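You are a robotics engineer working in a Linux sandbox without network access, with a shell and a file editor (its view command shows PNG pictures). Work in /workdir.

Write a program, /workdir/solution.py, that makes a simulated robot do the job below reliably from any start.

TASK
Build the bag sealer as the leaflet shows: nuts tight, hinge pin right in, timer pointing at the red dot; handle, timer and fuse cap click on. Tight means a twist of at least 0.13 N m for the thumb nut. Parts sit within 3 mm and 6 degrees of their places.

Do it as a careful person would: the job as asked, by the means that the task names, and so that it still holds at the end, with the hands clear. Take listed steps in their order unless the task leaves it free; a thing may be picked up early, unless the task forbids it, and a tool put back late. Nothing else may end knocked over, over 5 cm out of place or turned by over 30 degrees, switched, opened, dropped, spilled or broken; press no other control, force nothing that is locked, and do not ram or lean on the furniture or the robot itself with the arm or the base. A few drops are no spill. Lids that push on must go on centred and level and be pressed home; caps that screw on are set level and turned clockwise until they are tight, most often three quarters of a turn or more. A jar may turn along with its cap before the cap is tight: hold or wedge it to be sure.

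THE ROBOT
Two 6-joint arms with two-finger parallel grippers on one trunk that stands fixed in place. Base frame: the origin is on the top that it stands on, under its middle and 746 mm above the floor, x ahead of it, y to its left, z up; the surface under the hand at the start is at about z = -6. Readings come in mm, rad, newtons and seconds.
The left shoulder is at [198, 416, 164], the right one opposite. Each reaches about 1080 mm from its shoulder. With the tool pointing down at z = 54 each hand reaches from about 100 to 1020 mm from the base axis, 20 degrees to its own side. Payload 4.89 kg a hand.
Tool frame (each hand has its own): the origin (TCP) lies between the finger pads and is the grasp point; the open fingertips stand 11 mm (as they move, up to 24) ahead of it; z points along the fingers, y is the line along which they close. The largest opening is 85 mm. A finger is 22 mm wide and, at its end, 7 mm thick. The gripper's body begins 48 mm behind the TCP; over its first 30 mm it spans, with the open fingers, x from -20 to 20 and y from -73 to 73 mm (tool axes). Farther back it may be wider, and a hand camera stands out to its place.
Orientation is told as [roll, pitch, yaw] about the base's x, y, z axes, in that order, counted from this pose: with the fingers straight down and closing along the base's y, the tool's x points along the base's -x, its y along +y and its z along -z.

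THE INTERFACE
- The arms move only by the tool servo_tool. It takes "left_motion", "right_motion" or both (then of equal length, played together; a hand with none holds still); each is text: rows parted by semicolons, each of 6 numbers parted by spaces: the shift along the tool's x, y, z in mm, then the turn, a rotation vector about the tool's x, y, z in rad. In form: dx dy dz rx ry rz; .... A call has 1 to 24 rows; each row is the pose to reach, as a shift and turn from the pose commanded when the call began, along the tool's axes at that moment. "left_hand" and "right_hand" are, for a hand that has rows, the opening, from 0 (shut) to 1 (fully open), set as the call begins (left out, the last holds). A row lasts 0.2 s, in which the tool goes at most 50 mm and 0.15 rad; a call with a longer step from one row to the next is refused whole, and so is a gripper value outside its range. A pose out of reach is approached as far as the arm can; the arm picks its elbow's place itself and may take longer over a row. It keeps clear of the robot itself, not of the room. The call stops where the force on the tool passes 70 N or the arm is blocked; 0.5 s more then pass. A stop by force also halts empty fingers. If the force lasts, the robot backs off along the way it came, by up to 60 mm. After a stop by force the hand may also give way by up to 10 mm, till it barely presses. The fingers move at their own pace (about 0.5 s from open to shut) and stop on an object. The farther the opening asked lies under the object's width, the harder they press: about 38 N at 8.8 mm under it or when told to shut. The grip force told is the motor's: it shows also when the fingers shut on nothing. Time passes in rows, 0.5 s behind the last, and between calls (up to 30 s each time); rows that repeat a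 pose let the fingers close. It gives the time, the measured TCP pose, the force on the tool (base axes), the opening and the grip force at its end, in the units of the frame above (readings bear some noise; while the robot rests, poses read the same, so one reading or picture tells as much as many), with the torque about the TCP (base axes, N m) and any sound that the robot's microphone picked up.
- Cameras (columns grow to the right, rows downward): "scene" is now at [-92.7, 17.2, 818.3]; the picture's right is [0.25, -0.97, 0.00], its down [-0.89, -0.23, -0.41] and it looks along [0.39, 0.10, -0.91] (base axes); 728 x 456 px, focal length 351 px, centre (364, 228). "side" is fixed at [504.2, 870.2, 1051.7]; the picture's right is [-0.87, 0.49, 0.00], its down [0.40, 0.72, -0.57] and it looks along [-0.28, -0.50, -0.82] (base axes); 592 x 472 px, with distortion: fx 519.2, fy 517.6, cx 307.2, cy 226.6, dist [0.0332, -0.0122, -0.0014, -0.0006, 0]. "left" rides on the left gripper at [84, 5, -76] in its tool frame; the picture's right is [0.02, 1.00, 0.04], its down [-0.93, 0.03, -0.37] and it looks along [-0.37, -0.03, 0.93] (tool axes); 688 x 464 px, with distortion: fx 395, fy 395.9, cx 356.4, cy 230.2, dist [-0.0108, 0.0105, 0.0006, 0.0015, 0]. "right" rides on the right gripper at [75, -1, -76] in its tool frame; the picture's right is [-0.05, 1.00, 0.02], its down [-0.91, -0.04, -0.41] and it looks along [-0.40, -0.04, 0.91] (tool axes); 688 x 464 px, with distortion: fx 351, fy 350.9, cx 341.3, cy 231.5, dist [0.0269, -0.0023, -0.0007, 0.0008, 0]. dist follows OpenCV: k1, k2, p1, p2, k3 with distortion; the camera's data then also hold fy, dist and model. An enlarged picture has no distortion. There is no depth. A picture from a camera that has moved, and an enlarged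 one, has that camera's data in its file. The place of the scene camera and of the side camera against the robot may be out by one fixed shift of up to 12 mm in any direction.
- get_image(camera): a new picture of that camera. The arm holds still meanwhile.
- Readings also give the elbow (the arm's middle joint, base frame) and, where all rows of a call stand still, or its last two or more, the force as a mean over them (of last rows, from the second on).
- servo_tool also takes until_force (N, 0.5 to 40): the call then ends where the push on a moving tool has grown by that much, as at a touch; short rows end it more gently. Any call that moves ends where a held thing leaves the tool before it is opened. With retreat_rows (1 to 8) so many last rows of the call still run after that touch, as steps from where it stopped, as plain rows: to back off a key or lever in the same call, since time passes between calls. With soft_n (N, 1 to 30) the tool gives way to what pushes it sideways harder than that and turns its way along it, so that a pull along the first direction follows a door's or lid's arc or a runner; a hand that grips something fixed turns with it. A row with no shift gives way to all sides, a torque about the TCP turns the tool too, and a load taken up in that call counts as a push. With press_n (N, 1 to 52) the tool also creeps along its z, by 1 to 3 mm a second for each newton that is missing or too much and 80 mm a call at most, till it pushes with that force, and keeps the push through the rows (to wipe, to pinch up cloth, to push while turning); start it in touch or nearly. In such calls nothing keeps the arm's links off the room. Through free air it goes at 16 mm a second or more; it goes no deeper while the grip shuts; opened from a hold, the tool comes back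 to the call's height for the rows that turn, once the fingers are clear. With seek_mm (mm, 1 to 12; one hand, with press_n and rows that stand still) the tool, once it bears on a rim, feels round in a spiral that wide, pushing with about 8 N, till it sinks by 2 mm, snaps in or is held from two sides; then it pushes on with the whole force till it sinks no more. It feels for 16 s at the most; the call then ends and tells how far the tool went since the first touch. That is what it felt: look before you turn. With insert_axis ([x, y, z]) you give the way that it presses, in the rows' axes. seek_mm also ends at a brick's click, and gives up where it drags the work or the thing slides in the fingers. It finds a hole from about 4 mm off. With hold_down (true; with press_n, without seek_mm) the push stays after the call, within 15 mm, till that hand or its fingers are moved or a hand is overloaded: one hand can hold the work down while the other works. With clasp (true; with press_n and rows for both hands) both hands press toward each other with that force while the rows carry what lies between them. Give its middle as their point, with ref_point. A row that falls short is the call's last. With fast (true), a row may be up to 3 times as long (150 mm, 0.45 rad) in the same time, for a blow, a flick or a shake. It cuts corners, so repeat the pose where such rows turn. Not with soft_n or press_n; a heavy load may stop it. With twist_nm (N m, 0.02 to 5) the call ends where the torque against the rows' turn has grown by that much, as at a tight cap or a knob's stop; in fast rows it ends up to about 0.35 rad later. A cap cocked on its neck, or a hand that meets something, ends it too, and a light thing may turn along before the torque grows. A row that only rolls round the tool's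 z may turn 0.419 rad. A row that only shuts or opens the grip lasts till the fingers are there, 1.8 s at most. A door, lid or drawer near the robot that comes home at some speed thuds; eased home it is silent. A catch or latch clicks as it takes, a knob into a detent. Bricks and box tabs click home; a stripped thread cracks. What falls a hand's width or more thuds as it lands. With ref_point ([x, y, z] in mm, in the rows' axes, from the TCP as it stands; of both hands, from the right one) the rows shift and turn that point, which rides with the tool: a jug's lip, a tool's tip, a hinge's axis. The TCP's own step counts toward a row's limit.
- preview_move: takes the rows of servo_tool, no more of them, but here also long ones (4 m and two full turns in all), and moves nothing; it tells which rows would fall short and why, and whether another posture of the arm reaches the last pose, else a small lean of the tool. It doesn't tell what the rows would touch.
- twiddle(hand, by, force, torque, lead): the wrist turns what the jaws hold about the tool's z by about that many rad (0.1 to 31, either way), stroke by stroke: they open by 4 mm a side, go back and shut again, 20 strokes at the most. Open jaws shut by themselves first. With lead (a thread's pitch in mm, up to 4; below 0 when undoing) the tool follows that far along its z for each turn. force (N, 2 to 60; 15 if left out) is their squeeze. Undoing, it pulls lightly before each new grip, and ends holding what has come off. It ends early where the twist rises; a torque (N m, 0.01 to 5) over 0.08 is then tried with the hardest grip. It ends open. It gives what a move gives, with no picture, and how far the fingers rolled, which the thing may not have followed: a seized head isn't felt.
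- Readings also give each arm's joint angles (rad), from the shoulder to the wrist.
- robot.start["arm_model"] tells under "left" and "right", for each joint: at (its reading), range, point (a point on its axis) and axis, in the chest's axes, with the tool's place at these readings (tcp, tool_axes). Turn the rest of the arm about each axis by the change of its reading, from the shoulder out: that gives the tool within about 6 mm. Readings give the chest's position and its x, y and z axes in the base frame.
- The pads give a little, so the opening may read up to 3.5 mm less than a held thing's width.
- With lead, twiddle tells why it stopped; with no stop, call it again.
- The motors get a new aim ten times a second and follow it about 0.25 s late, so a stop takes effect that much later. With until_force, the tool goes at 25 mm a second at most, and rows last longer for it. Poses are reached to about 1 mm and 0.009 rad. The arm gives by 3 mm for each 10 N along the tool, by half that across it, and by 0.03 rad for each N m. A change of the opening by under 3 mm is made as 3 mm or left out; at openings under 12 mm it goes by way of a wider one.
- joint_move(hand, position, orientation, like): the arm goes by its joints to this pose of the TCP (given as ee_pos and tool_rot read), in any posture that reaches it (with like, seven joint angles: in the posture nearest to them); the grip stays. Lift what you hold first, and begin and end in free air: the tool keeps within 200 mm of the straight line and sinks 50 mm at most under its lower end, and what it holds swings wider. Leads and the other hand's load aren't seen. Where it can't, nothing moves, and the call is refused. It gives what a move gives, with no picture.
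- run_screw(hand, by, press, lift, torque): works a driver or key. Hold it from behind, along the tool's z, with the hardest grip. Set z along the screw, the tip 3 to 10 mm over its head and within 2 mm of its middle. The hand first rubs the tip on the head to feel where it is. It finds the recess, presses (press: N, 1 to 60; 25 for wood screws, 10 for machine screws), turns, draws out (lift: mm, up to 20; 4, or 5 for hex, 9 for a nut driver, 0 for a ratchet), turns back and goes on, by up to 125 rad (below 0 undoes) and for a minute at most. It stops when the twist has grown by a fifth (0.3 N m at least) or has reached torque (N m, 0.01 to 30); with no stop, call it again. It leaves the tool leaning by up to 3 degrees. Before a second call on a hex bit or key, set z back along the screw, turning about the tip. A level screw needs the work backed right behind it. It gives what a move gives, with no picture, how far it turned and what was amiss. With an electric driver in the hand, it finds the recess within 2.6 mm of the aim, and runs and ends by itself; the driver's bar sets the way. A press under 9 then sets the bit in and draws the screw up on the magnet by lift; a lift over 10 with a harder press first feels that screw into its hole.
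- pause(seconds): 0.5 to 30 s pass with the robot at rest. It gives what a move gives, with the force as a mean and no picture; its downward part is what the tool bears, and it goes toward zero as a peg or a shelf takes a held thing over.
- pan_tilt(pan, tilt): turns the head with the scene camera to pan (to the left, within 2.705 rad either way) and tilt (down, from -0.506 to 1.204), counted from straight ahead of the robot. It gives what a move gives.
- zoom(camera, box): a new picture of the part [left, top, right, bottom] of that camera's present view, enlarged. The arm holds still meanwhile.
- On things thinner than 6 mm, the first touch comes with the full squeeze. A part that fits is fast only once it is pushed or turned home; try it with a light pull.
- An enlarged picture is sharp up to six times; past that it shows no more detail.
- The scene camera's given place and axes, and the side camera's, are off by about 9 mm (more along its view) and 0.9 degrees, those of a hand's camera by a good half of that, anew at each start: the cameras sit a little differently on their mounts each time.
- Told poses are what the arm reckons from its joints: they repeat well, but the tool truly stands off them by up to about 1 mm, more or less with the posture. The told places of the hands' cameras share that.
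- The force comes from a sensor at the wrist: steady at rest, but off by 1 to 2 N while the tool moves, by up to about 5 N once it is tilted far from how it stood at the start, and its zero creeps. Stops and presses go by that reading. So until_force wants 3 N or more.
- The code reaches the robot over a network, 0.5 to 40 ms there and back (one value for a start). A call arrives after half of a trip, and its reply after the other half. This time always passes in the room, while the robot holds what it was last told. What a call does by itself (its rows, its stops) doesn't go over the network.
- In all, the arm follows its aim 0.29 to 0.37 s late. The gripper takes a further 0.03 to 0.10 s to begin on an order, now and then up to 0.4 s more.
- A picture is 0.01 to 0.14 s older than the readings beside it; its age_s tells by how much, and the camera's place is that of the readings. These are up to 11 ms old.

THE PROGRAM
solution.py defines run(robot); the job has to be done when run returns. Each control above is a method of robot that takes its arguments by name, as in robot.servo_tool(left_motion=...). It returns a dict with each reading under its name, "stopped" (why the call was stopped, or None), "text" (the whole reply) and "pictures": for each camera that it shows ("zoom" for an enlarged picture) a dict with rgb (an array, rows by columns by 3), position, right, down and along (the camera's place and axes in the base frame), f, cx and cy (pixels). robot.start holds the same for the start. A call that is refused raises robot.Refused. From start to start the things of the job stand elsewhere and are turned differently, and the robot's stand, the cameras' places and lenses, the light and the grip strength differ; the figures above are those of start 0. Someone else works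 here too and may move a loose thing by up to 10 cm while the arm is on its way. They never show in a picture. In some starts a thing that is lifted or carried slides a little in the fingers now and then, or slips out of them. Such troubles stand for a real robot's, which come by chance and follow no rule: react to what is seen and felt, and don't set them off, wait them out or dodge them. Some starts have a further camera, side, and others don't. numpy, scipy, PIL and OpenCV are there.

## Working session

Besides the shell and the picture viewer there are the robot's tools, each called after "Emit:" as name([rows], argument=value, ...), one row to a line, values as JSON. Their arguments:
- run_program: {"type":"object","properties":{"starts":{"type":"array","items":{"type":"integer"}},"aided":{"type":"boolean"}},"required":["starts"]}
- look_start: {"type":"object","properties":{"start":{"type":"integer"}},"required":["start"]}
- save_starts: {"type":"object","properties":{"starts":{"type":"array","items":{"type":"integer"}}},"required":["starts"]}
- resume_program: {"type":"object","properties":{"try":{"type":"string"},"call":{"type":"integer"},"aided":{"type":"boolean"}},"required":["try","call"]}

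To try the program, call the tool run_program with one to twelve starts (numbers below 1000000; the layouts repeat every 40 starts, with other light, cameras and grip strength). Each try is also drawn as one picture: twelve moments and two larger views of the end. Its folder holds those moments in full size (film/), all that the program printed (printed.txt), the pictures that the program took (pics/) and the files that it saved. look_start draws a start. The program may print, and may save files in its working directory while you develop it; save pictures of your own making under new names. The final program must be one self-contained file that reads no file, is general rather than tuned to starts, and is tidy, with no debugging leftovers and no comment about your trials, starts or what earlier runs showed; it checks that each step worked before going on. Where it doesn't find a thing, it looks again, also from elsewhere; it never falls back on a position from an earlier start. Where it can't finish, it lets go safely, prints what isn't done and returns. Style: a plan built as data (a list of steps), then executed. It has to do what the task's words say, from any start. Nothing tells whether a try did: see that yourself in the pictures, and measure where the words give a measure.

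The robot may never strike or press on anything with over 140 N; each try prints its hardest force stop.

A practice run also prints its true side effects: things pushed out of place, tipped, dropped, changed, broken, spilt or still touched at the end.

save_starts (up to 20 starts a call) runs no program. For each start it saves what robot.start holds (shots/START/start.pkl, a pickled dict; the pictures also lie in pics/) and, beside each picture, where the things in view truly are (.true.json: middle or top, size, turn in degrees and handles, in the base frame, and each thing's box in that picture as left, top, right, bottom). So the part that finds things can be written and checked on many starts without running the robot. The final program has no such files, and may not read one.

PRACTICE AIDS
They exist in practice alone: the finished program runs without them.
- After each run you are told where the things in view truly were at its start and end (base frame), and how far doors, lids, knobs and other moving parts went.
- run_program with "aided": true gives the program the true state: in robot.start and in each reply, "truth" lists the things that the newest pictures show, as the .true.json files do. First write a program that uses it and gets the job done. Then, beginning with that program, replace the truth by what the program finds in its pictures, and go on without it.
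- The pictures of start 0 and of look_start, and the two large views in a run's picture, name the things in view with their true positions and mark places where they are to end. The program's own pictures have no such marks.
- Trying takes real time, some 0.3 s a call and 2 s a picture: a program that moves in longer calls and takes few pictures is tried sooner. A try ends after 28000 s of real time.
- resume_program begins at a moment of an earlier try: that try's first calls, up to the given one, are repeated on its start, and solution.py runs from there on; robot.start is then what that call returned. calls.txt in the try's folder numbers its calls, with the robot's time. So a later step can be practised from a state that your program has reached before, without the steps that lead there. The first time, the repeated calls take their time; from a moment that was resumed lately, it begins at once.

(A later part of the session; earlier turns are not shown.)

```bash
cd /workdir; cat src/i_measure.py src/i_search.py; sed -n 88,116p runs/021_start310/log.txt | cut -c1-200;  sed -n 372,382p runs/021_start310/log.txt | cut -c1-200
```

```text
# ---------------------------------------------------------------- measuring a part

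def resting(kind, pose):
    """The pose swung to the nearest in which the part lies square to the table."""
    up = pose[2, :3]
    faces = [EZ, -EZ] + ([unit(up * (1, 1, 0))] if kind.round else [EY, -EY])
    return swung(pose, apply(pose, kind.shape.middle), pose[:3, :3] @ max(faces, key=lambda face: face @ up), EZ)


def fit_part(kind, pose, views, blinds, reaches=(4, 2, 1, 0.5), sag=0.0, known=True):
    """Fit a part's model to the views. A lean too slight to show on so small a part is taken out.

    A long part that is seen from one side alone keeps its known distance and slope.
    """
    slack, spacing = (np.array([4, 4, 4, 0.15, 0.15, 0]), 1.0) if kind.round else (np.array([4, 4, 4, 0.04, 0.15, 0.15]), 1.5)
    if known and views and not kind.round:
        sides = unit(apply(inverse(pose), [view.eye for view in views]) * (0, 1, 1))
        if np.ptp(sides, axis=0).max() < 0.15:
            facing = np.arange(3) == np.abs(sides[0]).argmax()
            slack *= np.r_[~facing, facing]
    fit = fit_edges(kind.shape, pose, views, slack, reaches, spacing, blinds, pose[:3, :3], sag)
    size = np.ptp(kind.shape.corners, axis=0)
    levers = np.maximum(np.roll(size, 1), np.roll(size, 2)) / 2
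    leans = turn_of(inverse(fit.pose) @ resting(kind, fit.pose))
    slight = (levers < 23) & (np.abs(leans) * levers < 1.1)
    if kind.round:
        slight &= np.abs(fit.pose[2, :3]) < 0.5
    pose = fit.pose @ turned_about(np.eye(4), kind.shape.middle, leans * slight)
    slack[3:] *= ~slight
    return fit_edges(kind.shape, pose, views, slack, (0.8, 0.4, 0.35), spacing, blinds, pose[:3, :3], fit.sag)


def fit_held(kind, poses, tool, views, blinds):
    """Fit a part that is or was in the fingers: at one of these poses, or slid or swung from the first."""
    fit = best_fit([fit_part(kind, pose, views, blinds, sag=sag) for pose in poses for sag in (0, 4, 7)[:1 + 2 * kind.shape.limp]])
    if fit.score < 0.6 or fit.weakest < 0.4:
        log("  poor", fit.score, fit.weakest, fit.count)  # DEV
        starts = [shift(*slide * tool[:3, axis]) @ poses[0] for axis in range(3) for slide in (-12, -6, 6, 12)]
        starts += [turned_about(poses[0], apply(tool, (0, 0, 15)), swing / kind.shape.radius * tool[:3, 1])
                   for swing in (-24, -16, -8, 8, 16, 24)]
        rival = best_fit([fit_part(kind, start, views, blinds, (6, 4, 2, 1, 0.5), fit.sag) for start in starts])
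        if merit(rival) > 1.08 * merit(fit) or rival.weakest > fit.weakest + 0.2:
            return rival
    return fit


def backing(kind, fit, views, blinds):
    """How well the views from one place bear a fit out by themselves."""
    return fit_edges(kind.shape, fit.pose, views, (0.7, 0.7, 0.7, 0.005, 0.005, 0.005), (1, 0.5, 0.35), 1.2, blinds, sag=fit.sag).score


def close_ups(bench, hand, kind, pose, border=6.0):
    """Enlarged pictures of the part: all of it, and the ends of a long one."""
    rig = bench.rig
    views = [rig.look(hand, apply(pose, kind.shape.corners), border)]
    if not kind.round:
        foci = apply(pose, kind.foci)
        views += [rig.look(hand, focus, border + 14 + kind.shape.corners[:, 1].max())
                  for focus in foci[rig.frames(hand, rig.pose(hand), foci)]]
    return views


def with_pointer(kind, pose, views):
    """The knob's pose, turned so that its x axis runs along its red pointer."""
    radius, _, top = kind.shape.corners.max(0)
    cells = plan_grid((-radius, radius), (-radius, radius), 0.2, 1.02 * top)
    cells = cells[norm(cells[..., :2]) < 0.88 * radius]
    points, spread, side = apply(pose, cells), np.zeros((2, 2)), np.zeros(2)
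    for view in views:
        colours = np.log(sample(view.tones(1), view.project(points)) + 8)
        redness = colours[:, 0] - colours[:, 1]
        red = cells[(redness > np.median(redness) + 0.45) & view.sees(points, [(kind.shape, pose)]), :2]
        if len(red) > 150:
            spread, side = spread + len(red) * np.cov(red.T), side + red.sum(0)
    way = np.linalg.eigh(spread)[1][:, 1]
    way *= way @ side
    return pose @ turn(np.arctan2(way[1], way[0]) * EZ) if side.any() else pose


def mouth_shows(kind, pose, view, blinds):
    """Above 0 if the view shows the lower end as the open one, below 0 if as the closed one.

    The open end of the cap is dark inside; that of the knob bears no pointer.
    """
    facing = unit(place_of(pose) - view.eye) @ pose[:3, 2]
    rims = np.array([apply(pose, circle(0, EZ, share * kind.shape.corners[:, 0].max(), 60)[0]) for share in (0.61, 0.87)])
    seen = view.sees(rims, blinds).all(0)
    if facing < 0.1 or seen.mean() < 0.4:
        return 0.0
    inner, outer = np.log(sample(view.tones(1), view.project(rims[:, seen])) + 8)
    if kind.name == "fuse cap":
        return facing * np.clip(np.quantile((outer - inner).mean(1), 0.75) - 0.33, -0.2, 0.2)
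    redness = inner[:, 0] - inner[:, 1]
    return facing * (-1 if redness.max() > np.median(redness) + 0.45 else 0.5 * seen.all())


def oriented(kind, pose, views, blinds):
    """The pose, put right in what edges do not tell: which end of the cap or the knob is open, and where the knob points."""
    if kind.name in ("fuse cap", "timer knob"):
        ends = pose, pose @ turned_about(np.eye(4), kind.shape.middle, PI * EX)
        pose = max(ends, key=lambda end: sum(mouth_shows(kind, end, view, blinds) for view in views))
    return with_pointer(kind, pose, views) if kind.name == "timer knob" else pose
# ---------------------------------------------------------------- searching for loose parts

GREY, WHITE, DARK, BLUE, RED, YELLOW, EDGY, SPECK = range(8)
CELL = 2.0
SEARCHED = ((-TABLE_DEPTH + 10, -20), (-TABLE_WIDTH / 2 + 10, TABLE_WIDTH / 2 - 10))
SUPPORTS = (0, 8, 16)       # the table, a board on it, the rails on a board
SURVEY = [(x, y) for y, xs in ((-170, (-560, -385, -210)), (-380, (-210, -385, -560)),
                               (170, (-560, -385, -210)), (380, (-210, -385, -560))) for x in xs]
OUTSKIRTS = [(x, y) for y, xs in ((0, (-600, -380)), (-270, (-300, -480, -690)), (-540, (-650, -400, -150)),
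                                  (270, (-300, -480, -690)), (540, (-650, -400, -150))) for x in xs]


def ground_of(view, height):
    """Where the ray of every fourth pixel meets this height."""
    return view.on_level(plan_grid((1.5, view.size[1]), (1.5, view.size[0]), 4, 0)[..., 1::-1], height)


@lru_cache(maxsize=len(OUTSKIRTS))
def tints(view):
    """How much each pixel has of each tint, from 0 to 255, mostly against the wood around it."""
    def ramp(value, low, high):
        return np.clip((value - low) / (high - low), 0, 1)

    def around(image, low, high):
        return low + cv2.medianBlur(np.uint8(255 * ramp(image, low, high)), 81) * np.float32((high - low) / 255)

    colours, softer = (np.log(cv2.GaussianBlur(np.float32(view.rgb), (0, 0), blur) + 8) for blur in (0.7, 1.4))
    light, red, yellow = colours.mean(2), colours[..., 0] - colours[..., 1], colours[..., 1] - colours[..., 2]
    warm, lighter = red + yellow - view.lens.cast(), light - around(light, 2, 6)
    wood, smooth = around(warm, 0.33, 2), cv2.GaussianBlur(warm, (0, 0), 1.0)
    grey = ramp(wood - warm, 0.06 + 0.08 * wood, 0.14 + 0.25 * wood) * ramp(warm, -0.3, -0.15)
    rim = np.sort([np.roll(smooth, step, (0, 1)) for step in np.rint(hoop(8)).astype(int)], 0)[2]
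    slope = np.sqrt(sum(norm(change) ** 2 for change in np.gradient(softer, axis=(0, 1))))
    shares = [grey, grey * ramp(lighter, 0, 0.3), grey * ramp(lighter, 0.3, -0.1), ramp(warm, 0.15, -0.2),
              ramp(red - around(red, -0.5, 1.5), 0.2, 0.4), ramp(yellow - around(yellow, -0.5, 1.5), 0.15, 0.5),
              ramp(slope - np.median(slope), 0.012, 0.04), ramp(rim - smooth, 0.05, 0.25) * ramp(warm, -0.3, -0.15)]
    return [np.uint8(255 * share + 0.5) for share in shares]


def spots(xs, ys):
    return np.array(list(itertools.product(np.ravel(xs), np.ravel(ys))), float)


def hoop(*radii):
    return np.vstack([circle(0, EZ, radius, 10)[0][:, :2] for radius in radii])


def oblong_look(tint, half_length, beside):
    stretches = np.linspace(-half_length + 5, half_length - 5, 18).reshape(3, 6)
    return ([(tint, True, spots(xs, 0)) for xs in stretches] + [(tint, False, spots(stretches[:, ::2], (-beside, beside))),
            (tint, False, spots((-half_length - 7, half_length + 7), (0, beside)))])


def blob_look(tint, within, beyond):
    return [(tint, True, hoop(within / 2)), (tint, True, hoop(within)), (tint, False, hoop(beyond))]


ALONG = np.linspace(-85, 85, 8)
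BAR_LOOK = oblong_look(WHITE, 93, 14)
COVER_LOOK = ([(EDGY, True, spots(ALONG, y)) for y in (-31.7, (-10, 10), 31.7)]
              + [(EDGY, True, spots(x, (-26, -18, 0, 18, 26))) for x in (-94, 94)]
              + [(EDGY, True, spots((-69, -65, 65, 69), (-24, 24))), (EDGY, False, spots(ALONG[2:6], (-23, 0, 23))),
                 (GREY, False, spots(ALONG[2:6], (-25, -12, 0, 12, 25)))])
STRIP_LOOK = oblong_look(GREY, 99, 8) + [(EDGY, True, hoop(3, 6) + (x, 0)) for x in (-105.5, 105.5)]
PIN_LOOK = [(YELLOW, True, hoop(4) + (18, 0)), (GREY, True, spots(np.arange(-22, 8, 4), 0)),
            (YELLOW, False, hoop(14) + (18, 0)), (GREY, False, spots((-36, -42, -48), 0))]
# How the kinds look from above, the plainest first: at what height, in which turns, and where tints are there or wanting.
LOOKS = {
    "pressure arm": [(25, range(0, 180, 3), oblong_look(BLUE, 134, 28))],
    "clamp strip": [(7, range(0, 180, 3), BAR_LOOK)],
    "insulating bar": [(11, range(0, 180, 3), BAR_LOOK)],
    "heating strip": [(1, np.arange(0, 180, 1.5), STRIP_LOOK)],
    "non-stick cover": [(3, range(0, 180, 2), COVER_LOOK)],
    "fuse cap": [(15, [0], blob_look(RED, 7, 22))],
    "arm handle": [(25, [0], blob_look(DARK, 13, 27))],
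    "timer knob": [(15, [0], blob_look(WHITE, 9.5, 21))],
    "hinge pin": [(7, range(0, 360, 15), PIN_LOOK)],
    "thumb nut": [(7, [0], blob_look(DARK, 6.5, 15))],
    "ceramic fuse": [(31, [0], blob_look(SPECK, 1.6, 7)), (3, range(0, 180, 15), oblong_look(SPECK, 16, 8))],
}


class Chart:
    """The tints of several pictures, laid together on a plan of the table or the body's top, without what is known."""

    def __init__(self, bench, views, on_body=False):
        self.table, self.size, self.masks, self.plans = bench.rig.table, bench.scale / USUAL_SCALE, {}, {}
        self.supports = DECK * bench.scale + np.array([0, 7]) if on_body else SUPPORTS
        self.grid = plan_grid(*SEARCHED, CELL, 0)
        body, *known = bench.things()
        known += [(LEAFLET_STAND, bench.rig.leaflet @ shift(-12, side * 14)) for side in (-1, 1)]
        for view in views:
            points = ground_of(view, bench.height)
            seen = view.sees(points, known) & (view.sees(points, [body]) != on_body)
            self.masks[view] = cv2.resize(np.float32(ndimage.binary_erosion(seen)), tuple(view.size))

    def plan(self, tint, height):
        """The mean of the pictures' tint, for things at this height."""
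        if (tint, height) not in self.plans:
            total = np.zeros((*self.grid.shape[:2], 2), np.float32)
            for view, mask in self.masks.items():
                pixels = view.size * spots((0.3, 0.7), (0.3, 0.7))
                local = apply(inverse(self.table), view.on_level(pixels, self.table[2, 3] + height))
                warp = cv2.getPerspectiveTransform(np.float32(pixels), np.float32((local - self.grid[0, 0])[:, 1::-1] / CELL))
                total += cv2.warpPerspective(np.dstack([mask * tints(view)[tint] / 255, mask]), warp, self.grid.shape[1::-1])
            self.plans[tint, height] = total[..., 0] / (total[..., 1] + 0.05)
        return self.plans[tint, height]

    def matches(self, height, yaw, look):
        """The cells in which the plan has this look, and how clearly."""
        cells, product = None, 1.0
        for tint, wanted, points in look:
            plan, steps = self.plan(tint, height), np.rint(self.size * points @ turn(yaw * EZ)[:2, :2].T / CELL).astype(int)
            if cells is None:
                cells = np.argwhere(sum(np.roll(plan, -step, (0, 1)) for step in steps) > 0.3 * len(steps))
            share = plan[tuple(np.clip(cells[:, None] + steps, 0, np.array(plan.shape) - 1).T)].mean(0)
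            product = product * (0.04 + 0.96 * (share if wanted else (1 - share) ** 2))
            cells, product = cells[product > 0.45 ** len(look)], product[product > 0.45 ** len(look)]
        return cells, product ** (1 / len(look))

    def hints(self, name):
        """Where parts of this kind may lie, the likeliest first: level poses on their support."""
        found = [np.zeros((0, 5))]
        for (height, degrees, look), support in itertools.product(LOOKS[name], self.supports):
            for yaw in np.radians(degrees):
                cells, scores = self.matches(support + height, yaw, look)
                found.append(np.c_[scores, self.grid[tuple(cells.T)] + support * EZ, np.full(len(cells), yaw)])
        found = np.vstack(found)
        while len(found):
            score, *place, yaw = found[found[:, 0].argmax()]
            away = found[:, 1:4] - place
            reach = max(SHAPES[name].radius * 0.7, 12)
            found = found[(np.abs(away @ heading(yaw)) > reach) | (np.abs(away @ heading(yaw + PI / 2)) > 12)]
            yield score, self.table @ level(place, yaw)


def look_down(bench, point, distance=330):
    """Bring a free hand's camera over the point, or as near as it gets; tells which."""
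    rig, options = bench.rig, []
    inward = unit(apply(rig.table, (-TABLE_DEPTH / 2, 0, 0)) - point) * (1, 1, 0)
    for hand, short, pitch, yaw in itertools.product(HANDS, (0, 60, 120), (0.35, 0.0, -0.3), np.arange(12) * PI / 6):
        pose = rig.aimed(hand, point + short * inward, distance, yaw, pitch)
        joints = joints_for(hand, pose)
        if joints is not None and bench.held(hand) is None:
            effort = np.abs(joints - rig.joints(hand)).max() + 12 * max(joints[0] - 0.55, 0) + short / 30
            options.append((effort - 3 * pitch + 0.7 * abs(np.sin(yaw - yaw_of(rig.table))), hand, pose))
    for _, hand, pose in sorted(options, key=lambda option: option[0]):
        if rig.frames(hand, pose, [point]).all() and rig.ease(hand, [pose]) > 15 and rig.route(hand, pose)[0] >= 0:
            rig.travel(hand, pose, FULL_GAP, then=[raised(pose, -0.3 * distance)], settle=1)
            return hand
    raise Trouble("no hand's camera gets over the place")


def look_again(bench, hand, point, way):
    """Swing the hand round the point, along this level way if it can, for a view from another side; tells whether it did."""
    rig = bench.rig
    way = way * np.sign(way @ (point - place_of(rig.pose(hand) @ rig.mount(hand))) + 1e-6)
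    poses = [turned_about(rig.pose(hand), point, angle * axis)
             for axis in (np.cross(way, EZ), way) for angle in (0.55, -0.55, 0.35, -0.35)]
    for pose in sorted(poses, key=lambda pose: lean(pose) > 0.8):
        if in_sight(place_of(pose @ rig.mount(hand)), point[None], bench.things()[:1]).all() and rig.ease(hand, [pose]) > 15 and (
                rig.route(hand, pose)[0] >= 0 and ball_gap(rig.sweep(hand, [pose])[TRUNK_BALLS:], rig.clutter) > 10):
            rig.travel(hand, pose, settle=1)
            return True
    return False


def rests(kind, hint, leaning=False):
    """The poses in which a part may lie at the hint's place: flat, or leaning on something."""
    if kind.round and leaning:
        turns = [spin @ turn(slope * EY) for spin in SPINS[::4] for slope in (0.5, 1.1, PI - 0.5)]
    elif kind.round:
        turns = [np.eye(4), turn(PI * EX)] + [spin @ turn(PI / 2 * EY) for spin in SPINS[::2]]
    else:
        rolls = {round(2 / PI * np.arctan2(grasp.pose[1, 2], -grasp.pose[2, 2])) % 4 for grasp in kind.grasps}
        turns = [turn(yaw * EZ) @ turn(slope * EY) @ turn(roll * PI / 2 * EX) for roll in rolls
                 for yaw in (0, PI)[:1 + (len(kind.twins) == 1)] for slope in ((-0.06, 0.06) if leaning else (0,))]
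    poses = [turned @ shift(*-kind.shape.middle) for turned in turns]
    return [hint @ raised(pose, -apply(pose, kind.shape.corners)[:, 2].min()) for pose in poses]


def recognise(bench, kinds, hint, views):
    """The kind and the fit that best explain what the views show at the hint's place."""
    blinds, found = [(shape, raised(pose, -2)) for shape, pose in bench.things()], []     # lest they hide what lies on them
    for leaning in (False, True):
        for kind in kinds:
            play = 0.2 if leaning and kind.round else 0.03
            rough = [fit_edges(kind.shape, pose, views, (6, 6, 6, play, play, 0.2), (7, 5, 3, 2, 1), 2, blinds)
                     for pose in rests(kind, hint, leaning)]
            found += [(kind, fit_part(kind, fit.pose, views, blinds, (2, 1, 0.5), fit.sag, known=False))
                      for fit in sorted(rough, key=merit)[-4:]]
        kind, fit = max(found, key=lambda rival: merit(rival[1]))
        flips = [fit.pose @ turned_about(np.eye(4), kind.shape.middle, PI * axis) for axis in np.eye(3)]
        found += [(kind, fit_part(kind, pose, views, blinds, known=False)) for pose in flips if kind.name == "pressure arm"]
        kind, fit = max(found, key=lambda rival: merit(rival[1]) * (1 + 0.02 * rival[1].pose[2, 2]))
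        if fit.score > 0.66:
            break
    log("  rivals", [(k.name[:4], round(float(f.pose[2, 2]), 1), round(float(f.score), 2), f.count) for k, f in sorted(found, key=lambda f: -merit(f[1]))[:5]])  # DEV
    fit.pose = oriented(kind, max((fit.pose @ twin for twin in kind.twins), key=lambda pose: pose[2, 2]), views, blinds)
    return kind, fit


LEDGE = Shape().box((0, 10), (-8, 8), (-8, 0))


def ledges_near(bench, part, views):
    """The stretches of a board's edge that all views show beside a small part on the table: as (shape, pose)."""
    middle, ledges = (*apply(bench.pose(part), part.kind.shape.middle)[:2], bench.height + SUPPORTS[1]), []
    points, cells = middle + plan_grid((-42, 42), (-42, 42), 0.5, 0), plan_grid((4, 32), (-21, 21), 0.5, 0)
    yaws, rises = np.arange(120) * PI / 60, np.inf
    for view in views:
        seen = ndimage.binary_erosion(view.sees(points, bench.things()), iterations=3)[..., None]
        changes = seen * np.float32(np.gradient(np.log(sample(view.tones(2), view.project(points)) + 8), axis=(0, 1)))
        across = [sample(np.tensordot(np.float32(heading(yaw)[:2]), changes, 1), 2 * apply(turn(yaw * EZ), cells)[..., 1::-1] + 84)
                  for yaw in yaws]
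        rises = np.minimum(rises, norm(np.median(np.reshape(across, (len(yaws), len(cells), 3, -1, 3)), 3)))
    rises += np.minimum(rises, np.median(rises, 2, keepdims=True))
    rises *= rises > 0.19
    while rises.any():
        index, row = np.unravel_index(rises.sum(2).argmax(), rises.shape[:2])
        log("  ledge", np.degrees(yaws[index]), cells[row, 0, 0], rises[index, row])  # DEV
        ledges += [(LEDGE, level(middle, yaws[index]) @ shift(cells[row, 0, 0], y))
                   for y, rise in zip((-14, 0, 14), rises[index, row]) if rise]
        rises[np.abs(wrap(yaws - yaws[index])) < 0.6] = 0
    return ledges


def examine(bench, name, hint):
    """Look closely from two sides at a place where a part of this kind may lie, and note the part if it is there."""
    kinds = [bench.kinds[other] for other in LOOKS if LOOKS[other][0][2] is LOOKS[name][0][2]]
    pose = rests(bench.kinds[name], hint)[0]
    point = apply(pose, bench.kinds[name].shape.middle)
    hand = look_down(bench, point, 240 if kinds[0].round else 300)
    views = [bench.rig.look(hand, apply(pose, bench.kinds[name].shape.corners), 22)]
    kind, fit = recognise(bench, kinds, hint, views)
    if fit.score < 0.4:
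        log("EXAMINED", name, "->", kind.name, fit.score, fit.weakest, fit.count, "aside")  # DEV
        return
    needed = 0.47 if look_again(bench, hand, point, unit((fit.pose[:3, 2] + 0.2 * fit.pose[:3, 1]) * (1, 1, 0))) else 0.65
    latest = close_ups(bench, hand, kind, fit.pose, 20 if kind.round else 14)
    kind, fit = recognise(bench, kinds, hint, views + latest)
    corners = apply(fit.pose, kind.shape.corners)
    aside, low = norm((apply(fit.pose, kind.shape.middle) - point)[:2]), corners[:, 2].min()
    shown = all(backing(kind, fit, some, bench.things()) > needed and some[0].sees(corners, bench.things()).mean() > 0.25
                for some in (views, latest))
    log("EXAMINED", name, "->", kind.name, fit.score, fit.weakest, fit.count, "aside", aside, "low", low - bench.height, "up", fit.pose[2, :3], "sag", fit.sag, "shown", shown, needed, [round(float(backing(kind, fit, some, bench.things())), 2) for some in (views, latest)])  # DEV
    if shown and fit.score > 0.43 and aside < 14 and bench.height - 3.5 < low < hint[2, 3] + 22 and bench.missing(kind.name):
        part = Part(kind, fit.pose, sag=fit.sag)
        bench.put(part, fit.pose)
        if kind.round and low < bench.height + 4.5:
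            bench.ledges += ledges_near(bench, part, views)


def take_stock(bench, views, on_body):
    """Examine what these pictures show of the parts that are missing."""
    for name in filter(bench.missing, LOOKS):
        for score, hint in itertools.islice(Chart(bench, views, on_body).hints(name), bench.missing(name) + 5):
            log("hint", name, score, place_of(hint))  # DEV
            if score > 0.52 and bench.missing(name) and clearance(apply(hint, [(0, 0, 5)]), bench.things()[1:]) > 0:
                with suppress(Trouble):
                    examine(bench, name, hint)


def search(bench, names):
    """Look for the missing parts of these kinds: where they got lost, then over the boards, then all over the table."""
    rig = bench.rig
    rounds = [[(*bench.lost[name][:2] + aside, bench.height) for aside in hoop(60)[1::3]] for name in names if name in bench.lost]
    rounds += [apply(rig.table, [(x, y, 0) for x, y in stations]) for stations in (SURVEY, OUTSKIRTS)]
    for points in rounds:
        views = []
        for point in points:
            with suppress(Trouble):
                views.append(rig.look(look_down(bench, np.array(point))))
        for on_body in (False, True):
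            take_stock(bench, views, on_body)
            if not any(map(bench.missing, names)):
                return
   pic 42 left 
   #72 t=100.5 servo hand=85.0 l n=5 p=[257.2,529.9,225.4] r=[0.004,0.002,3.14] F=[-0.4,0.1,0.5] T=[0.0,-0.07,-0.01] gap=85.1/0.1 
   pic 43 left 
hint pressure arm 0.984 [ 153.35 -238.67    7.51]
   #74 t=104.9 servo hand=85.0 r n=9 p=[235.7,-301.2,212.7] r=[0.002,-0.302,2.618] F=[0.1,-0.2,-1.1] T=[0.05,0.03,0.0] gap=85.1/0.0 
   pic 44 right [45, 0, 589, 367]
  rivals [('pres', 1.0, 0.88, 548), ('pres', 1.0, 0.81, 582), ('pres', 1.0, 0.81, 582), ('pres', -1.0, 0.64, 886), ('pres', -1.0, 0.64, 886)]
   #76 t=107.2 servo r n=5 p=[293.2,-302.1,172.4] r=[0.202,-0.602,2.529] F=[0.3,-0.4,-1.4] T=[0.08,0.13,0.01] gap=85.1/0.1 
   pic 45 right [115, 53, 502, 314]
   pic 46 right [363, 238, 480, 318]
   pic 47 right [148, 74, 313, 186]
  rivals [('pres', 1.0, 0.8, 1816), ('pres', 1.0, 0.73, 1866), ('pres', 1.0, 0.73, 1866), ('pres', -1.0, 0.56, 2334), ('pres', -1.0, 0.56, 2334)]
EXAMINED pressure arm -> pressure arm 0.796 0.768 1816 aside 5.627 low 8.733 up [-0. -0.  1.] sag 0.0 shown False 0.47 [0.89, 0.78]
hint pressure arm 0.815 [ 115.29 -248.84   -0.49]
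   #80 t=111.5 servo hand=85.0 r n=5 p=[222.7,-257.2,204.6] r=[-0.004,-0.3,2.62] F=[0.7,-0.3,-0.7] T=[0.07,0.12,0.0] gap=85.1/0.0 
   pic 48 right [144, 0, 684, 364]
  rivals [('pres', 0.1, 0.35, 770), ('pres', 0.1, 0.34, 768), ('pres', -1.0, 0.28, 913), ('pres', 1.0, 0.28, 579), ('pres', 1.0, 0.26, 588)]
EXAMINED pressure arm -> pressure arm 0.345 0.033 770 aside
hint pressure arm 0.734 [ 209.5  -229.33    7.51]
   #82 t=114.5 servo hand=85.0 r n=3 p=[291.4,-292.8,212.7] r=[-0.003,-0.302,2.62] F=[0.1,0.2,-0.5] T=[-0.01,0.02,0.02] gap=85.1/0.1 
   pic 49 right [46, 0, 585, 364]
  rivals [('pres', 0.1, 0.49, 789), ('pres', 0.1, 0.49, 787), ('pres', 0.1, 0.48, 790), ('pres', 0.1, 0.48, 787), ('pres', 0.1, 0.48, 787)]
   #84 t=118.8 servo r n=9 p=[289.0,-187.3,219.5] r=[0.459,0.004,2.548] F=[-0.3,-0.4,0.4] T=[0.06,-0.06,-0.01] gap=85.1/0.1 
   pic 50 right [61, 3, 565, 343]
   pic 51 right [154, 15, 321, 128]
   pic 52 right [359, 264, 474, 342]
  rivals [('pres', 1.0, 0.46, 1816), ('pres', 1.0, 0.46, 1821), ('pres', -1.0, 0.37, 2386), ('pres', -1.0, 0.36, 2389), ('pres', 0.1, 0.21, 1853)]
EXAMINED pressure arm -> pressure arm 0.461 0.012 1816 aside 6.497 low 25.771 up [-0.   -0.08  1.  ] sag 0.0 shown False 0.47 [0.35, 0.55]
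hint pressure arm 0.508 [  -0.95 -228.4    15.51]
hint pressure arm 0.99 [ 142.84 -241.05   -0.49]
   #214 t=359.8 servo hand=85.0 r n=11 p=[225.3,-304.1,204.9] r=[0.002,-0.297,2.62] F=[0.8,0.0,-0.6] T=[0.0,0.14,0.02] gap=85.1/0.1 
   pic 120 right [43, 0, 590, 369]
  rivals [('pres', 1.0, 0.87, 535), ('pres', 1.0, 0.8, 571), ('pres', 1.0, 0.8, 570), ('pres', -1.0, 0.59, 771), ('pres', -1.0, 0.59, 771)]
   #216 t=363.1 servo r n=5 p=[283.7,-306.3,164.7] r=[0.199,-0.602,2.53] F=[0.3,-0.4,-1.7] T=[0.08,0.15,0.0] gap=85.1/0.1 
   pic 121 right [93, 53, 492, 322]
   pic 122 right [354, 244, 476, 326]
   pic 123 right [121, 75, 295, 193]
  rivals [('pres', 1.0, 0.71, 1851), ('pres', -1.0, 0.49, 2207), ('pres', -1.0, 0.44, 2239), ('pres', 1.0, 0.18, 1768), ('pres', -1.0, 0.14, 2285)]
EXAMINED pressure arm -> pressure arm 0.707 0.531 1851 aside 5.454 low 9.358 up [-0.  0.  1.] sag 0.0 shown True 0.47 [0.81, 0.78]
hint pressure arm 0.943 [ 156.89 -229.1    15.51]
```

```bash
cd /workdir; cat src/g_bench.py; sed -n '/^class Fit/,$p' src/c_views.py
```

```text
# ---------------------------------------------------------------- how the parts can be held

@dataclass(eq=False)
class Grasp:
    pose: np.ndarray        # of the tool, in the part's frame
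    width: float
    cost: float


@dataclass(eq=False)
class Kind:
    name: str
    shape: Shape
    grasps: list
    twins: list             # the turns of its own frame that leave it the same
    foci: np.ndarray        # the places where it meets the body, to be looked at closely
    round: bool
    squeeze: float          # how far under its width the fingers are told to go

    @property
    def spins(self):
        return len(self.twins) >= len(SPINS)


SPINS = [turn(angle * EZ) for angle in np.arange(24) * PI / 12]


def grasps_at(tips, back, across, width, cost):
    """The two grasps, with the camera on either side, whose fingers end at tips and close along across."""
    place = np.asarray(tips, float) + tip_depth(width) * back
    return [Grasp(frame(place, side * np.cross(across, back), -back), width, cost) for side in (1, -1)]


SLANTS = [(0, 0), (0.3, 22), (-0.3, 22), (0.55, 30), (-0.55, 30)]      # of the fingers along a long part, with their costs


def long_grasps(k, middle, width, depths, up=EZ, across=EY, places=(0, -14, 14, -28, 28), aside=0):
    """Grasps from above, near the middle of a long part; depths are (height of the fingertips, cost)."""
    return [grasp for x, (depth, cost), (slant, extra) in itertools.product(places, depths, SLANTS) if not slant or abs(x) != 14
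            for grasp in grasps_at((k * middle + x) * EX + k * aside * across + (depth + 9 * abs(slant)) * up,
                                   np.cos(slant) * up + np.sin(slant) * EX, across, k * width, cost + extra + abs(x) / 3)]


def side_grasps(k, middle, half_width, height):
    """Grasps of a long part that lies on its side."""
    return [grasp for side in (-1, 1)
            for grasp in long_grasps(k, middle, height, [(2 - k * half_width, -9)], side * EY, EZ, (-28, 28), height / 2)]


def round_grasps(k, radius, low, high, centre, usual=0):
    """Grasps of a round part by its band from low to high, from all slopes, with the fingertips more or less beyond its axis."""
    radius, band, grasps = k * radius, k * np.linspace(low, high, 60), []
    for degrees in range(0, 181, 15):
        sin, cos = np.sin(np.radians(degrees)), np.cos(np.radians(degrees))
        within = min(radius - 1.3 - 11 * abs(cos), 5)
        reaches = [(within, 0)] + [(4, 1.5)] * int(within < 2) if 20 < degrees < 160 else [(0, 0), (-6, 2.5), (6, 2.5)]
        for (beyond, extra), z in itertools.product(reaches, np.arange(-7.5, band[-1] + 12, 1.5)):
            depth, aside = beyond * sin + (band - z) * cos, beyond * cos - (band - z) * sin
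            held = band[(depth > 0) & (np.abs(aside) < 10.5)]
            if len(held) and np.ptp(held) > 3.8 and depth.max() < 24:
                cost = (extra + 0.1 * abs(degrees - usual) + max(min(np.ptp(band), 11) - np.ptp(held), 0)
                        + 0.1 * abs(held.mean() - k * centre) + 0.1 * abs(depth.max() - 15))
                grasps += grasps_at((-beyond, 0, z), np.array([sin, 0, cos]), EY, 2 * radius, cost)
    return grasps


def catalogue(k):
    """The kinds of parts, for a set of k times the usual size."""
    same, either_way = [np.eye(4)], [np.eye(4), turn(PI * EZ)]

    def any_face(twins, height):
        return twins + [shift(z=k * height) @ turn(PI * EX) @ twin for twin in twins]

    strip = long_grasps(k, 0, 5.6, [(-3.8, 0)]) + long_grasps(k, 0, 5.6, [(-3.8, -10)], places=(-86 * k, 86 * k))
    strip += long_grasps(k, 0, 5.6, [(-3.3, 0)], -EZ, places=(-28, 28))
    for x in (-110 * k, 110 * k):
        strip += grasps_at((x, 0, 1.2), EZ, EY, k * 13.7, 30)
        strip += [grasp for side in (-1, 1) for grasp in grasps_at((x, -4 * side, 2.5), side * EY, EZ, k * 4.6, 0)]
    rows = [
        ("insulating bar", long_grasps(k, 0, 13.6, [(3, 0), (8, 9)]) + side_grasps(k, 0, 6.8, 11.7),
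         any_face(either_way, 12), (-85, 85)),
        ("heating strip", strip, either_way, (-110, 110)),
        ("non-stick cover", long_grasps(k, 0, 21, [(2, 0)]), either_way, (-70, 70)),
        ("clamp strip", long_grasps(k, 0, 13.8, [(0, 0), (1.3, 2)]) + side_grasps(k, 0, 6.9, 6),
         any_face(either_way, 6), (-75, 75)),
        ("pressure arm", long_grasps(k, -3, 19.8, [(12, 0)]) + side_grasps(k, -3, 9.9, 31.8)
         + long_grasps(k, -3, 19.8, [(-24, 0)], -EZ, places=(-28, 28)), same, (-115, 120)),
        ("thumb nut", round_grasps(k, 8.75, 0.5, 11.5, 6), any_face(SPINS, 12), (0,)),
        ("ceramic fuse", round_grasps(k, 3.05, 0.5, 31.5, 16), any_face(SPINS, 32), (0,)),
        ("timer knob", round_grasps(k, 12.9, 0.5, 16, 8), same, (0,)),
        ("fuse cap", round_grasps(k, 10.35, 0.5, 22, 13), SPINS, (0,)),
        ("hinge pin", round_grasps(k, 7, 38.5, 51, 36, usual=90), SPINS, (0,)),
        ("arm handle", round_grasps(k, 17.95, 17, 26.6, 19), SPINS, (0,)),
    ]
    kinds = {}
    for name, grasps, twins, foci in rows:
        shape = SHAPES[name].scaled(k)
        kinds[name] = Kind(name, shape, grasps, twins, np.array([(k * x, 0, shape.middle[2]) for x in foci]),
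                           len(foci) == 1, 2.5 if shape.limp else 9.0)
    return kinds


CAMERA_FRONT = [(x, y, -55) for x in (65, 90, 115) for y in (-28, 0, 28)]


@lru_cache(maxsize=None)
def hand_points(gap):
    """Points all over the fingers and the gripper's body, in the tool's frame."""
    points = [(x, y, -48) for x in (-20, 20) for y in np.linspace(-1, 1, 9) * (gap / 5 + 56)]
    for box in finger_boxes(gap):
        step = 3.7 if box[0, 1] < 15 else 10
        xs, ys = (np.linspace(low, high, int((high - low) / step) + 2) for low, high in box[:2])
        points += [(x, y, box[2, 1] - z) for x in xs for y in ys for z in (0, 5, 12, 24)
                   if z == 0 or x in box[0] or y in box[1]]
    return np.array(points + CAMERA_FRONT, float)


def clearance(points, things, enough=5.0):
    """How near the points come to the things (shape, pose)."""
    least = enough
    for shape, pose in things:
        local = apply(inverse(pose), points)
        near = (np.abs(local - shape.middle) < np.ptp(shape.corners, axis=0) / 2 + enough).all(1)
        if near.any():
            least = min(least, shape.distance(local[near]).min())
    return least


# ---------------------------------------------------------------- what is where

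@dataclass(eq=False)
class Part:
    kind: Kind
    local: np.ndarray       # its pose on what carries it
    carrier: str = "table"  # "table" while it lies loose, a hand, or "body" once it is fitted
    sag: float = 0.0
    hand: str = None        # the hand that works on it on the body
    tries: int = 0          # how often it was to be seated in the present grip
    shunned: list = field(default_factory=list)     # tool poses in which the fingers have been at it before


class Bench:
    """The body and the parts, as last seen."""

    def __init__(self, rig, body, scale):
        self.rig, self.body, self.scale, self.height = rig, body, scale, body[2, 3]
        self.shape, self.rough_shape = BODY.scaled(scale), ROUGH_BODY.scaled(scale)
        self.kinds, self.parts = catalogue(scale), []
        self.lost = {}          # by kind, where a part went missing
        self.boards = []        # balls round the places where parts were first found
        self.ledges = []        # the boards' edges, where they were seen beside small parts
        self.refresh()

    def on_body(self, points):
        return apply(self.body, self.scale * np.asarray(points, float))

    def base(self, step):
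        return next(part for part in self.parts if part.kind.name == step.on)

    def seat(self, step):
        base = self.pose(self.base(step)) if step.on else self.body
        return level(place_of(base), yaw_of(base)) @ resized(step.seat, self.scale)

    def carrier_pose(self, carrier):
        return self.rig.pose(carrier) if carrier in HANDS else self.body if carrier == "body" else np.eye(4)

    def pose(self, part):
        return self.carrier_pose(part.carrier) @ part.local

    def put(self, part, pose, carrier=None):
        part.carrier = carrier or part.carrier
        part.local = inverse(self.carrier_pose(part.carrier)) @ pose
        if part not in self.parts:
            self.parts.append(part)
        self.refresh()

    def forget(self, part):
        self.lost[part.kind.name] = place_of(self.pose(part))
        self.parts = [other for other in self.parts if other is not part]
        self.refresh()

    def missing(self, name):
        return sum(step.name == name for step in PLAN) - sum(part.kind.name == name for part in self.parts)

    def loose(self, name):
        return [part for part in self.parts if part.kind.name == name and part.carrier == "table"]

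    def held(self, hand):
        return next((part for part in self.parts if part.carrier == hand), None)

    def things(self, but=None):
        """The body and all known parts, as (shape, pose)."""
        return [(self.shape, self.body)] + [(part.kind.shape, self.pose(part)) for part in self.parts if part is not but]

    def refresh(self):
        """Tell the arms what they carry and what stands in their way."""
        body = [(x, y, 35, 48) for x in range(-120, 121, 40) for y in (-30, 30)] + [(125, 20, 85, 30)]
        clutter = [np.c_[self.on_body(np.array(body)[:, :3]), np.array(body)[:, 3]]]
        self.rig.loads = {hand: NO_BALLS for hand in HANDS}
        for part in self.parts:
            balls = part.kind.shape.balls()
            if part.carrier in HANDS:
                self.rig.loads[part.carrier] = np.c_[apply(part.local, balls[:, :3]), balls[:, 3]]
            else:
                clutter.append(np.c_[apply(self.pose(part), balls[:, :3]), balls[:, 3]])
        self.rig.clutter = np.vstack(clutter)
class Fit:
    pose: np.ndarray
    score: float = 0.0      # the share of the model's edges that the pictures show
    count: int = 0          # the edge points in sight
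    sag: float = 0.0        # by how much the ends of a limp part hang lower than its middle
    weakest: float = 0.0    # the score of the edges that fix the least certain direction


def fit_edges(shape, pose, views, slack, reaches=(4, 2, 1, 0.5), spacing=1.5, blinds=(), axes=np.eye(3), sag=0.0):
    """Move the model till its edges lie on those of the pictures.

    slack is how far it may be expected to shift along and to turn about the given axes (0: not at all).
    """
    slack = np.r_[slack, 4.0 * shape.limp]
    free, moved, fit = slack > 0, np.zeros(7), Fit(pose, sag=sag)
    for reach in reaches:
        found = [find_marks(view, shape, fit, max(reach, 1.5 * view.grain(place_of(pose))), spacing, blinds) for view in views]
        found = [marks for marks in found if marks]
        if not found:
            return Fit(pose)
        local, normals, strength, eyes, grain = (np.concatenate(column) for column in zip(*found))
        droop = (normals @ fit.pose[:3, 2] * (sagged(local, 1.0) - local)[:, 2:])[..., None]
        for width in (0.7, 0.5, 0.35, 0.25, 0.25):
            points, pivot = apply(fit.pose, sagged(local, fit.sag)), apply(fit.pose, shape.middle)
            miss = np.einsum("nkj,nj->nk", normals, points - eyes)
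            sigma = np.maximum(width * reach, 0.6 * grain)
            belief = strength * np.exp(-0.5 * (miss / sigma) ** 2)
            belief /= belief.sum(1, keepdims=True) + 0.15
            weights = (belief / (1 + belief.sum() / FREE_MARKS) / (2 * sigma) ** 2).ravel()
            rows = np.c_[normals @ axes, np.cross((points - pivot)[:, None], normals) @ axes, droop].reshape(-1, 7)[:, free]
            step = np.zeros(7)
            step[free] = -np.linalg.solve((rows.T * weights) @ rows + np.diag(slack[free] ** -2),
                                          (rows.T * weights) @ miss.ravel() + moved[free] / slack[free] ** 2)
            moved += step
            fit.pose = shift(*axes @ step[:3]) @ turned_about(fit.pose, pivot, axes @ step[3:6])
            fit.sag += step[6]
        support = (strength * np.exp(-0.5 * (miss / np.maximum(sigma, 0.3)) ** 2)).max(1)
        facing = (normals[:, 0] @ fit.pose[:3, :3]) ** 4 + 1e-6
        fit.score, fit.count, fit.weakest = support.mean(), len(support), (support @ facing / facing.sum(0)).min()
    return fit


def merit(fit):
    """How well the pictures bear a fit out; of two that are borne out alike, the one that explains more is better."""
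    return fit.score * fit.count ** 0.3


def best_fit(fits):
    return max(fits, key=merit)
```

```bash
cd /workdir; cat dev/sv.py dev/dbg.py dev/x_full.py; cat dev/t41.py; sed -n '/^class View/,/^class Fit/p' src/c_views.py
```

```text
exec(open('/workdir/dev/env.py').read()); exec(open('/workdir/dev/fake.py').read())
log=lambda *a:None
RUNS=['010_start24','010_start7']+[f'011_start{s}' for s in (3,5,6,7,11,14,17,28)]+sorted(os.path.basename(d) for d in glob.glob('/workdir/runs/012_*'))
def survey(run,tag='survey'):
    m=loadrun(run); s=int(run.split('start')[1]); r=Fake(s%40); rig=Rig.__new__(Rig); rig.robot=r; rig.now=r.now; rig.lenses=m['lenses']; rig.table=m['table']; rig.leaflet=m['leaflet']; rig.mounts={}; rig.dice=np.random.default_rng(0)
    for x in m['meta']:
        if x['cam'] in HANDS and x['cam'] not in rig.mounts: rig.mounts[x['cam']]=inverse(inverse(x['base'])@x['tool'])@told_pose(loadpic(x['file']))
    bench=Bench(rig,m['body'],m['scale']); V=[]
    for x in m['meta']:
        if x['tag']==tag and x['cam'] in HANDS:
            rig.now=x['now']; h=x['cam']
            V.append(View(loadpic(x['file']),rig.lenses[h],[(finger_shape(rig.gap(k),0.8),rig.pose(k)) for k in HANDS],np.vstack([rig.bulk(OTHER[h]),rig.balls(h)[:TRUNK_BALLS]]))); V[-1].meta=x
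    for v in V:
        if v.focal[0]<600: v.lens.greys.append(np.median(warmth(sample(v.rgb,v.project(apply(v.meta['tool'],[(11,s*45.5,z) for s in (-1,1) for z in range(-16,6,3)])))+0.0)))
    return m,bench,V
def true_pose(bench,t):
    n=t['name']; k=bench.kinds[n]; H={'timer knob':18,'fuse cap':24}.get(n)
    return level(t['centre'],np.radians(t['yaw']))@shift(z=-(H*bench.scale/2 if H else k.shape.middle[2]))

# ---- DEV ONLY
import pickle as _pickle, time as _time, builtins as _bi
_META=[]; _RIG=[None]; TAG=['']; _N=[0]; _LOG=open('log.txt','w'); _T0=_time.time()
np.set_printoptions(precision=2,suppress=True,linewidth=170)
def log(*a):
    _bi.print(*[(round(float(x),3) if isinstance(x,(float,np.floating)) else x) for x in a],file=_LOG); _LOG.flush()
def print(*a):
    _bi.print(*a); log('PRINT',*a)
_call0=Rig.call
def _call(self,control,**a):
    _RIG[0]=self
    try: r=_call0(self,control,**a)
    except Exception as e:
        log('   REFUSED',control,str(e)[:200]); raise
    _N[0]+=1
    if r.get('truth'): self.truth=r['truth']
    if control in('get_image','zoom'):
        h=a['camera']
        _META.append(dict(tag=TAG[0],cam=h,call=_N[0],now={k:v for k,v in self.now.items() if k not in('pictures','text','arm_model','truth')},truth=r.get('truth'),error=self.lenses[h].error.copy() if h in self.lenses else None,base=getattr(self.lenses.get(h),'base',np.eye(4)).copy()))
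        log(f"   pic {len(_META)-1} {h} {a.get('box','')}")
    else:
        hs=[h for h in HANDS if h+'_motion' in a or a.get('hand')==h]
        extra=[l for l in r['text'].split('\n') if not l.startswith(('left_','right_','time_s','chest','head','stops so far')) and 'joints allow' not in l]
        log(f"   #{_N[0]} t={r.get('time_s')} {control[:5]}",*[f"{k.split('_')[-1] if 'hand' in k else k}={round(v*(85 if k.endswith('_hand') else 1),2) if isinstance(v,float) else v}" for k,v in a.items() if 'motion' not in k],*[f"{h[0]} n={a.get(h+'_motion','').count(';')+1} p={r[h+'_ee_pos']} r={r[h+'_tool_rot']} F={r[h+'_contact_force']} T={r[h+'_ft_torque']} gap={r[h+'_finger_gap']}/{r[h+'_grip_force']}".replace(', ',',') for h in hs],' | '.join(extra))
    return r
Rig.call=_call
def _dump(**k):
    import resource; log('real time',_time.time()-_T0,'cpu',_time.process_time(),'MB',resource.getrusage(0).ru_maxrss/1e3)
    _pickle.dump(dict(meta=_META,**k),open('meta.pkl','wb'))
_G={}; _B=[]
_co=carry_out
def carry_out(bench,step):
    TAG[0]=step.name; log('=======',PLAN.index(step),step.name,'t',bench.rig.now['time_s'],'call',_N[0],'real',round(_time.time()-_T0))
    _snap(bench,PLAN.index(step))
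    return _co(bench,step)
def _snap(bench,i):
    r=bench.rig
    _G.setdefault('snaps',{})[i]=dict(call=_N[0],body=bench.body.copy(),height=bench.height,scale=bench.scale,boards=bench.boards,lost=dict(bench.lost),parts=[(p.kind.name,p.local.copy(),p.carrier,p.sag) for p in bench.parts],
        lenses={h:dict(vars(l)) for h,l in r.lenses.items()},mounts=r.mounts,aims=dict(r.aims),table=r.table,leaflet=r.leaflet,now={k:v for k,v in r.now.items() if k not in('pictures','arm_model','truth')})
    _pickle.dump(dict(meta=_META,**_G),open('meta.pkl','wb'))
_run=run
def run(robot):
    try: _run(robot)
    except Exception:
        import traceback; print(traceback.format_exc()[-900:])
    finally: _dump(truth=robot.start.get('truth'),**_G)
exec(open('/workdir/dev/sv.py').read())
L=[]
def log(*a):
    if a[0]=='  ledge': L.append(f"{a[1]:.0f}/{a[2]:.0f}/{(a[3]>0).sum()}")
C=pickle.load(open(sys.argv[2] if len(sys.argv)>2 else 'ex13.pkl','rb')); run=None
sel=eval(sys.argv[1])
for i,c in enumerate(C):
    if i not in sel: continue
    if c['run']!=run: run=c['run']; m,b,_=survey(run,'none')
    n=c['name']; kinds=[b.kinds[o] for o in LOOKS if LOOKS[o][0][2] is LOOKS[n][0][2]]
    V=[viewof(m,k) for k in c['pics']]
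    k,f=recognise(b,kinds,c['hint'],V); L.clear(); cor=apply(f.pose,k.shape.corners)
    B=[backing(k,f,w,b.things()) for w in (V[:1],V[1:]) if w]
    T=[t for t in V[0].meta['truth'] or [] if t['name']==k.name and norm(apply(f.pose,k.shape.middle)-t['centre'])<10]
    if T:
        p=Part(k,f.pose); b.put(p,f.pose)
        if k.round and cor[:,2].min()<b.height+4.5: ledges_near(b,p,V)
    if not T or min(B)<.7 or L: print(i,k.name[:4],'T' if T else 'F',f"{f.score:.2f}",np.array(B),*L,end='; ',flush=True)
class View:
    """One picture, free of distortion, with its camera and the things that block its sight."""

    def __init__(self, picture, lens, blinds=(), balls=()):
        own = Lens(picture)
        self.focal, self.centre, self.size = own.focal, own.centre - 0.5, own.size
        self.told, self.blinds = told_pose(picture), list(blinds)
        self.pose = lens.base @ self.told @ lens.error
        self.lens, self.balls = lens, balls
        self.rgb = np.ascontiguousarray(picture["rgb"])
        if "dist" in picture:
            matrix = np.diag([*self.focal, 1.0])
            matrix[:2, 2] = self.centre
            maps = cv2.initUndistortRectifyMap(matrix, np.array(picture["dist"], float), None, matrix,
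                                               tuple(self.size), cv2.CV_32FC1)
            self.rgb = cv2.remap(self.rgb, *maps, cv2.INTER_CUBIC, borderMode=cv2.BORDER_REPLICATE)
        self.blurred = {}

    @property
    def eye(self):
        return place_of(self.pose)

    def tones(self, blur):
        """The colours, smoothed over about so many pixels."""
        blur = 0.7 * 2 ** max(0, round(float(np.log2(blur / 0.7))))
        if blur not in self.blurred:
            self.blurred[blur] = cv2.GaussianBlur(self.rgb.astype(np.float32), (0, 0), blur)
        return self.blurred[blur]

    def project(self, points):
        local = apply(inverse(self.pose), points)
        return self.centre + self.focal * local[..., :2] / np.maximum(local[..., 2:], 1.0)

    def inside(self, points, margin=3):
        pixels = self.project(points)
        return ((pixels >= margin) & (pixels <= self.size - 1 - margin)).all(-1)

    def sees(self, points, blinds=()):
        seen = self.inside(points)
        seen[seen] = in_sight(self.eye, points[seen], self.blinds + list(blinds), self.balls)
        return seen

    def on_level(self, pixels, z):
        """Where the rays through these pixels meet the height z."""
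        flat = (np.asarray(pixels, float) - self.centre) / self.focal
        rays = np.concatenate([flat, np.ones_like(flat[..., :1])], -1) @ self.pose[:3, :3].T
        return self.eye + rays * (z - self.eye[2]) / rays[..., 2:]

    def grain(self, point):
        """The size of a pixel at this point."""
        return norm(point - self.eye) / self.focal[0]


# ---------------------------------------------------------------- edge fitting

def find_marks(view, shape, fit, reach, spacing, blinds):
    """Points on the model's edges that are in sight, each with the three strongest picture edges near it.

    An edge is told by the normal of the plane through it and the eye, and by its strength from 0 to 1.
    """
    eye, own_eye = view.eye, apply(inverse(fit.pose), view.eye)
    local, ways = shape.edges(own_eye, spacing)
    points = apply(fit.pose, sagged(local, fit.sag))
    seen = view.sees(points, blinds) & ~hidden(shape.solids, own_eye, local)
    if seen.sum() < 4:
        return None
    local, points = local[seen], points[seen]
    ways = unit(apply(fit.pose, sagged(local + ways[seen], fit.sag)) - points)
    grain = view.grain(points.mean(0))
    step = max(0.7 * grain, reach / 12)
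    offsets = np.arange(-np.ceil(reach / step) - 2, np.ceil(reach / step) + 3) * step
    across = unit(np.cross(points - eye, ways))
    along = np.array([-1, 0, 1])[:, None, None, None] * min(1.5 * step, 0.6) * ways[:, None]
    lines = points[:, None] + offsets[:, None] * across[:, None]
    colours = sample(view.tones(0.8 * step / grain), view.project(lines + along)).mean(0)
    slope = norm(colours[:, 2:] - colours[:, :-2])
    before, here, after = slope[:, :-2], slope[:, 1:-1], slope[:, 2:]
    contrast = here / (np.sqrt(norm(colours[:, 2:-2]) + 30))
    peaks = np.where((here > before) & (here >= after), contrast, 0.0)
    best = np.argsort(-peaks, 1)[:, :3]
    fine = 0.5 * (before - after) / np.minimum(before - 2 * here + after, -1e-6)
    where = np.take_along_axis(offsets[2:-2] + np.clip(fine, -0.5, 0.5) * step, best, 1)
    peaks = np.take_along_axis(peaks, best, 1)
    strength = peaks ** 3 / (peaks ** 3 + 0.6 ** 3) * np.sqrt(peaks / np.maximum(peaks[:, :1], 1e-6))
    hits = points[:, None] + where[..., None] * across[:, None]
    normals = unit(np.cross(hits - eye, ways[:, None]))
    return local, normals, strength, np.tile(eye, (len(local), 1)), np.full((len(local), 1), grain)


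FREE_MARKS = 60      # marks on one edge err alike, so all together count as about so many at most


@dataclass
class Fit:
```

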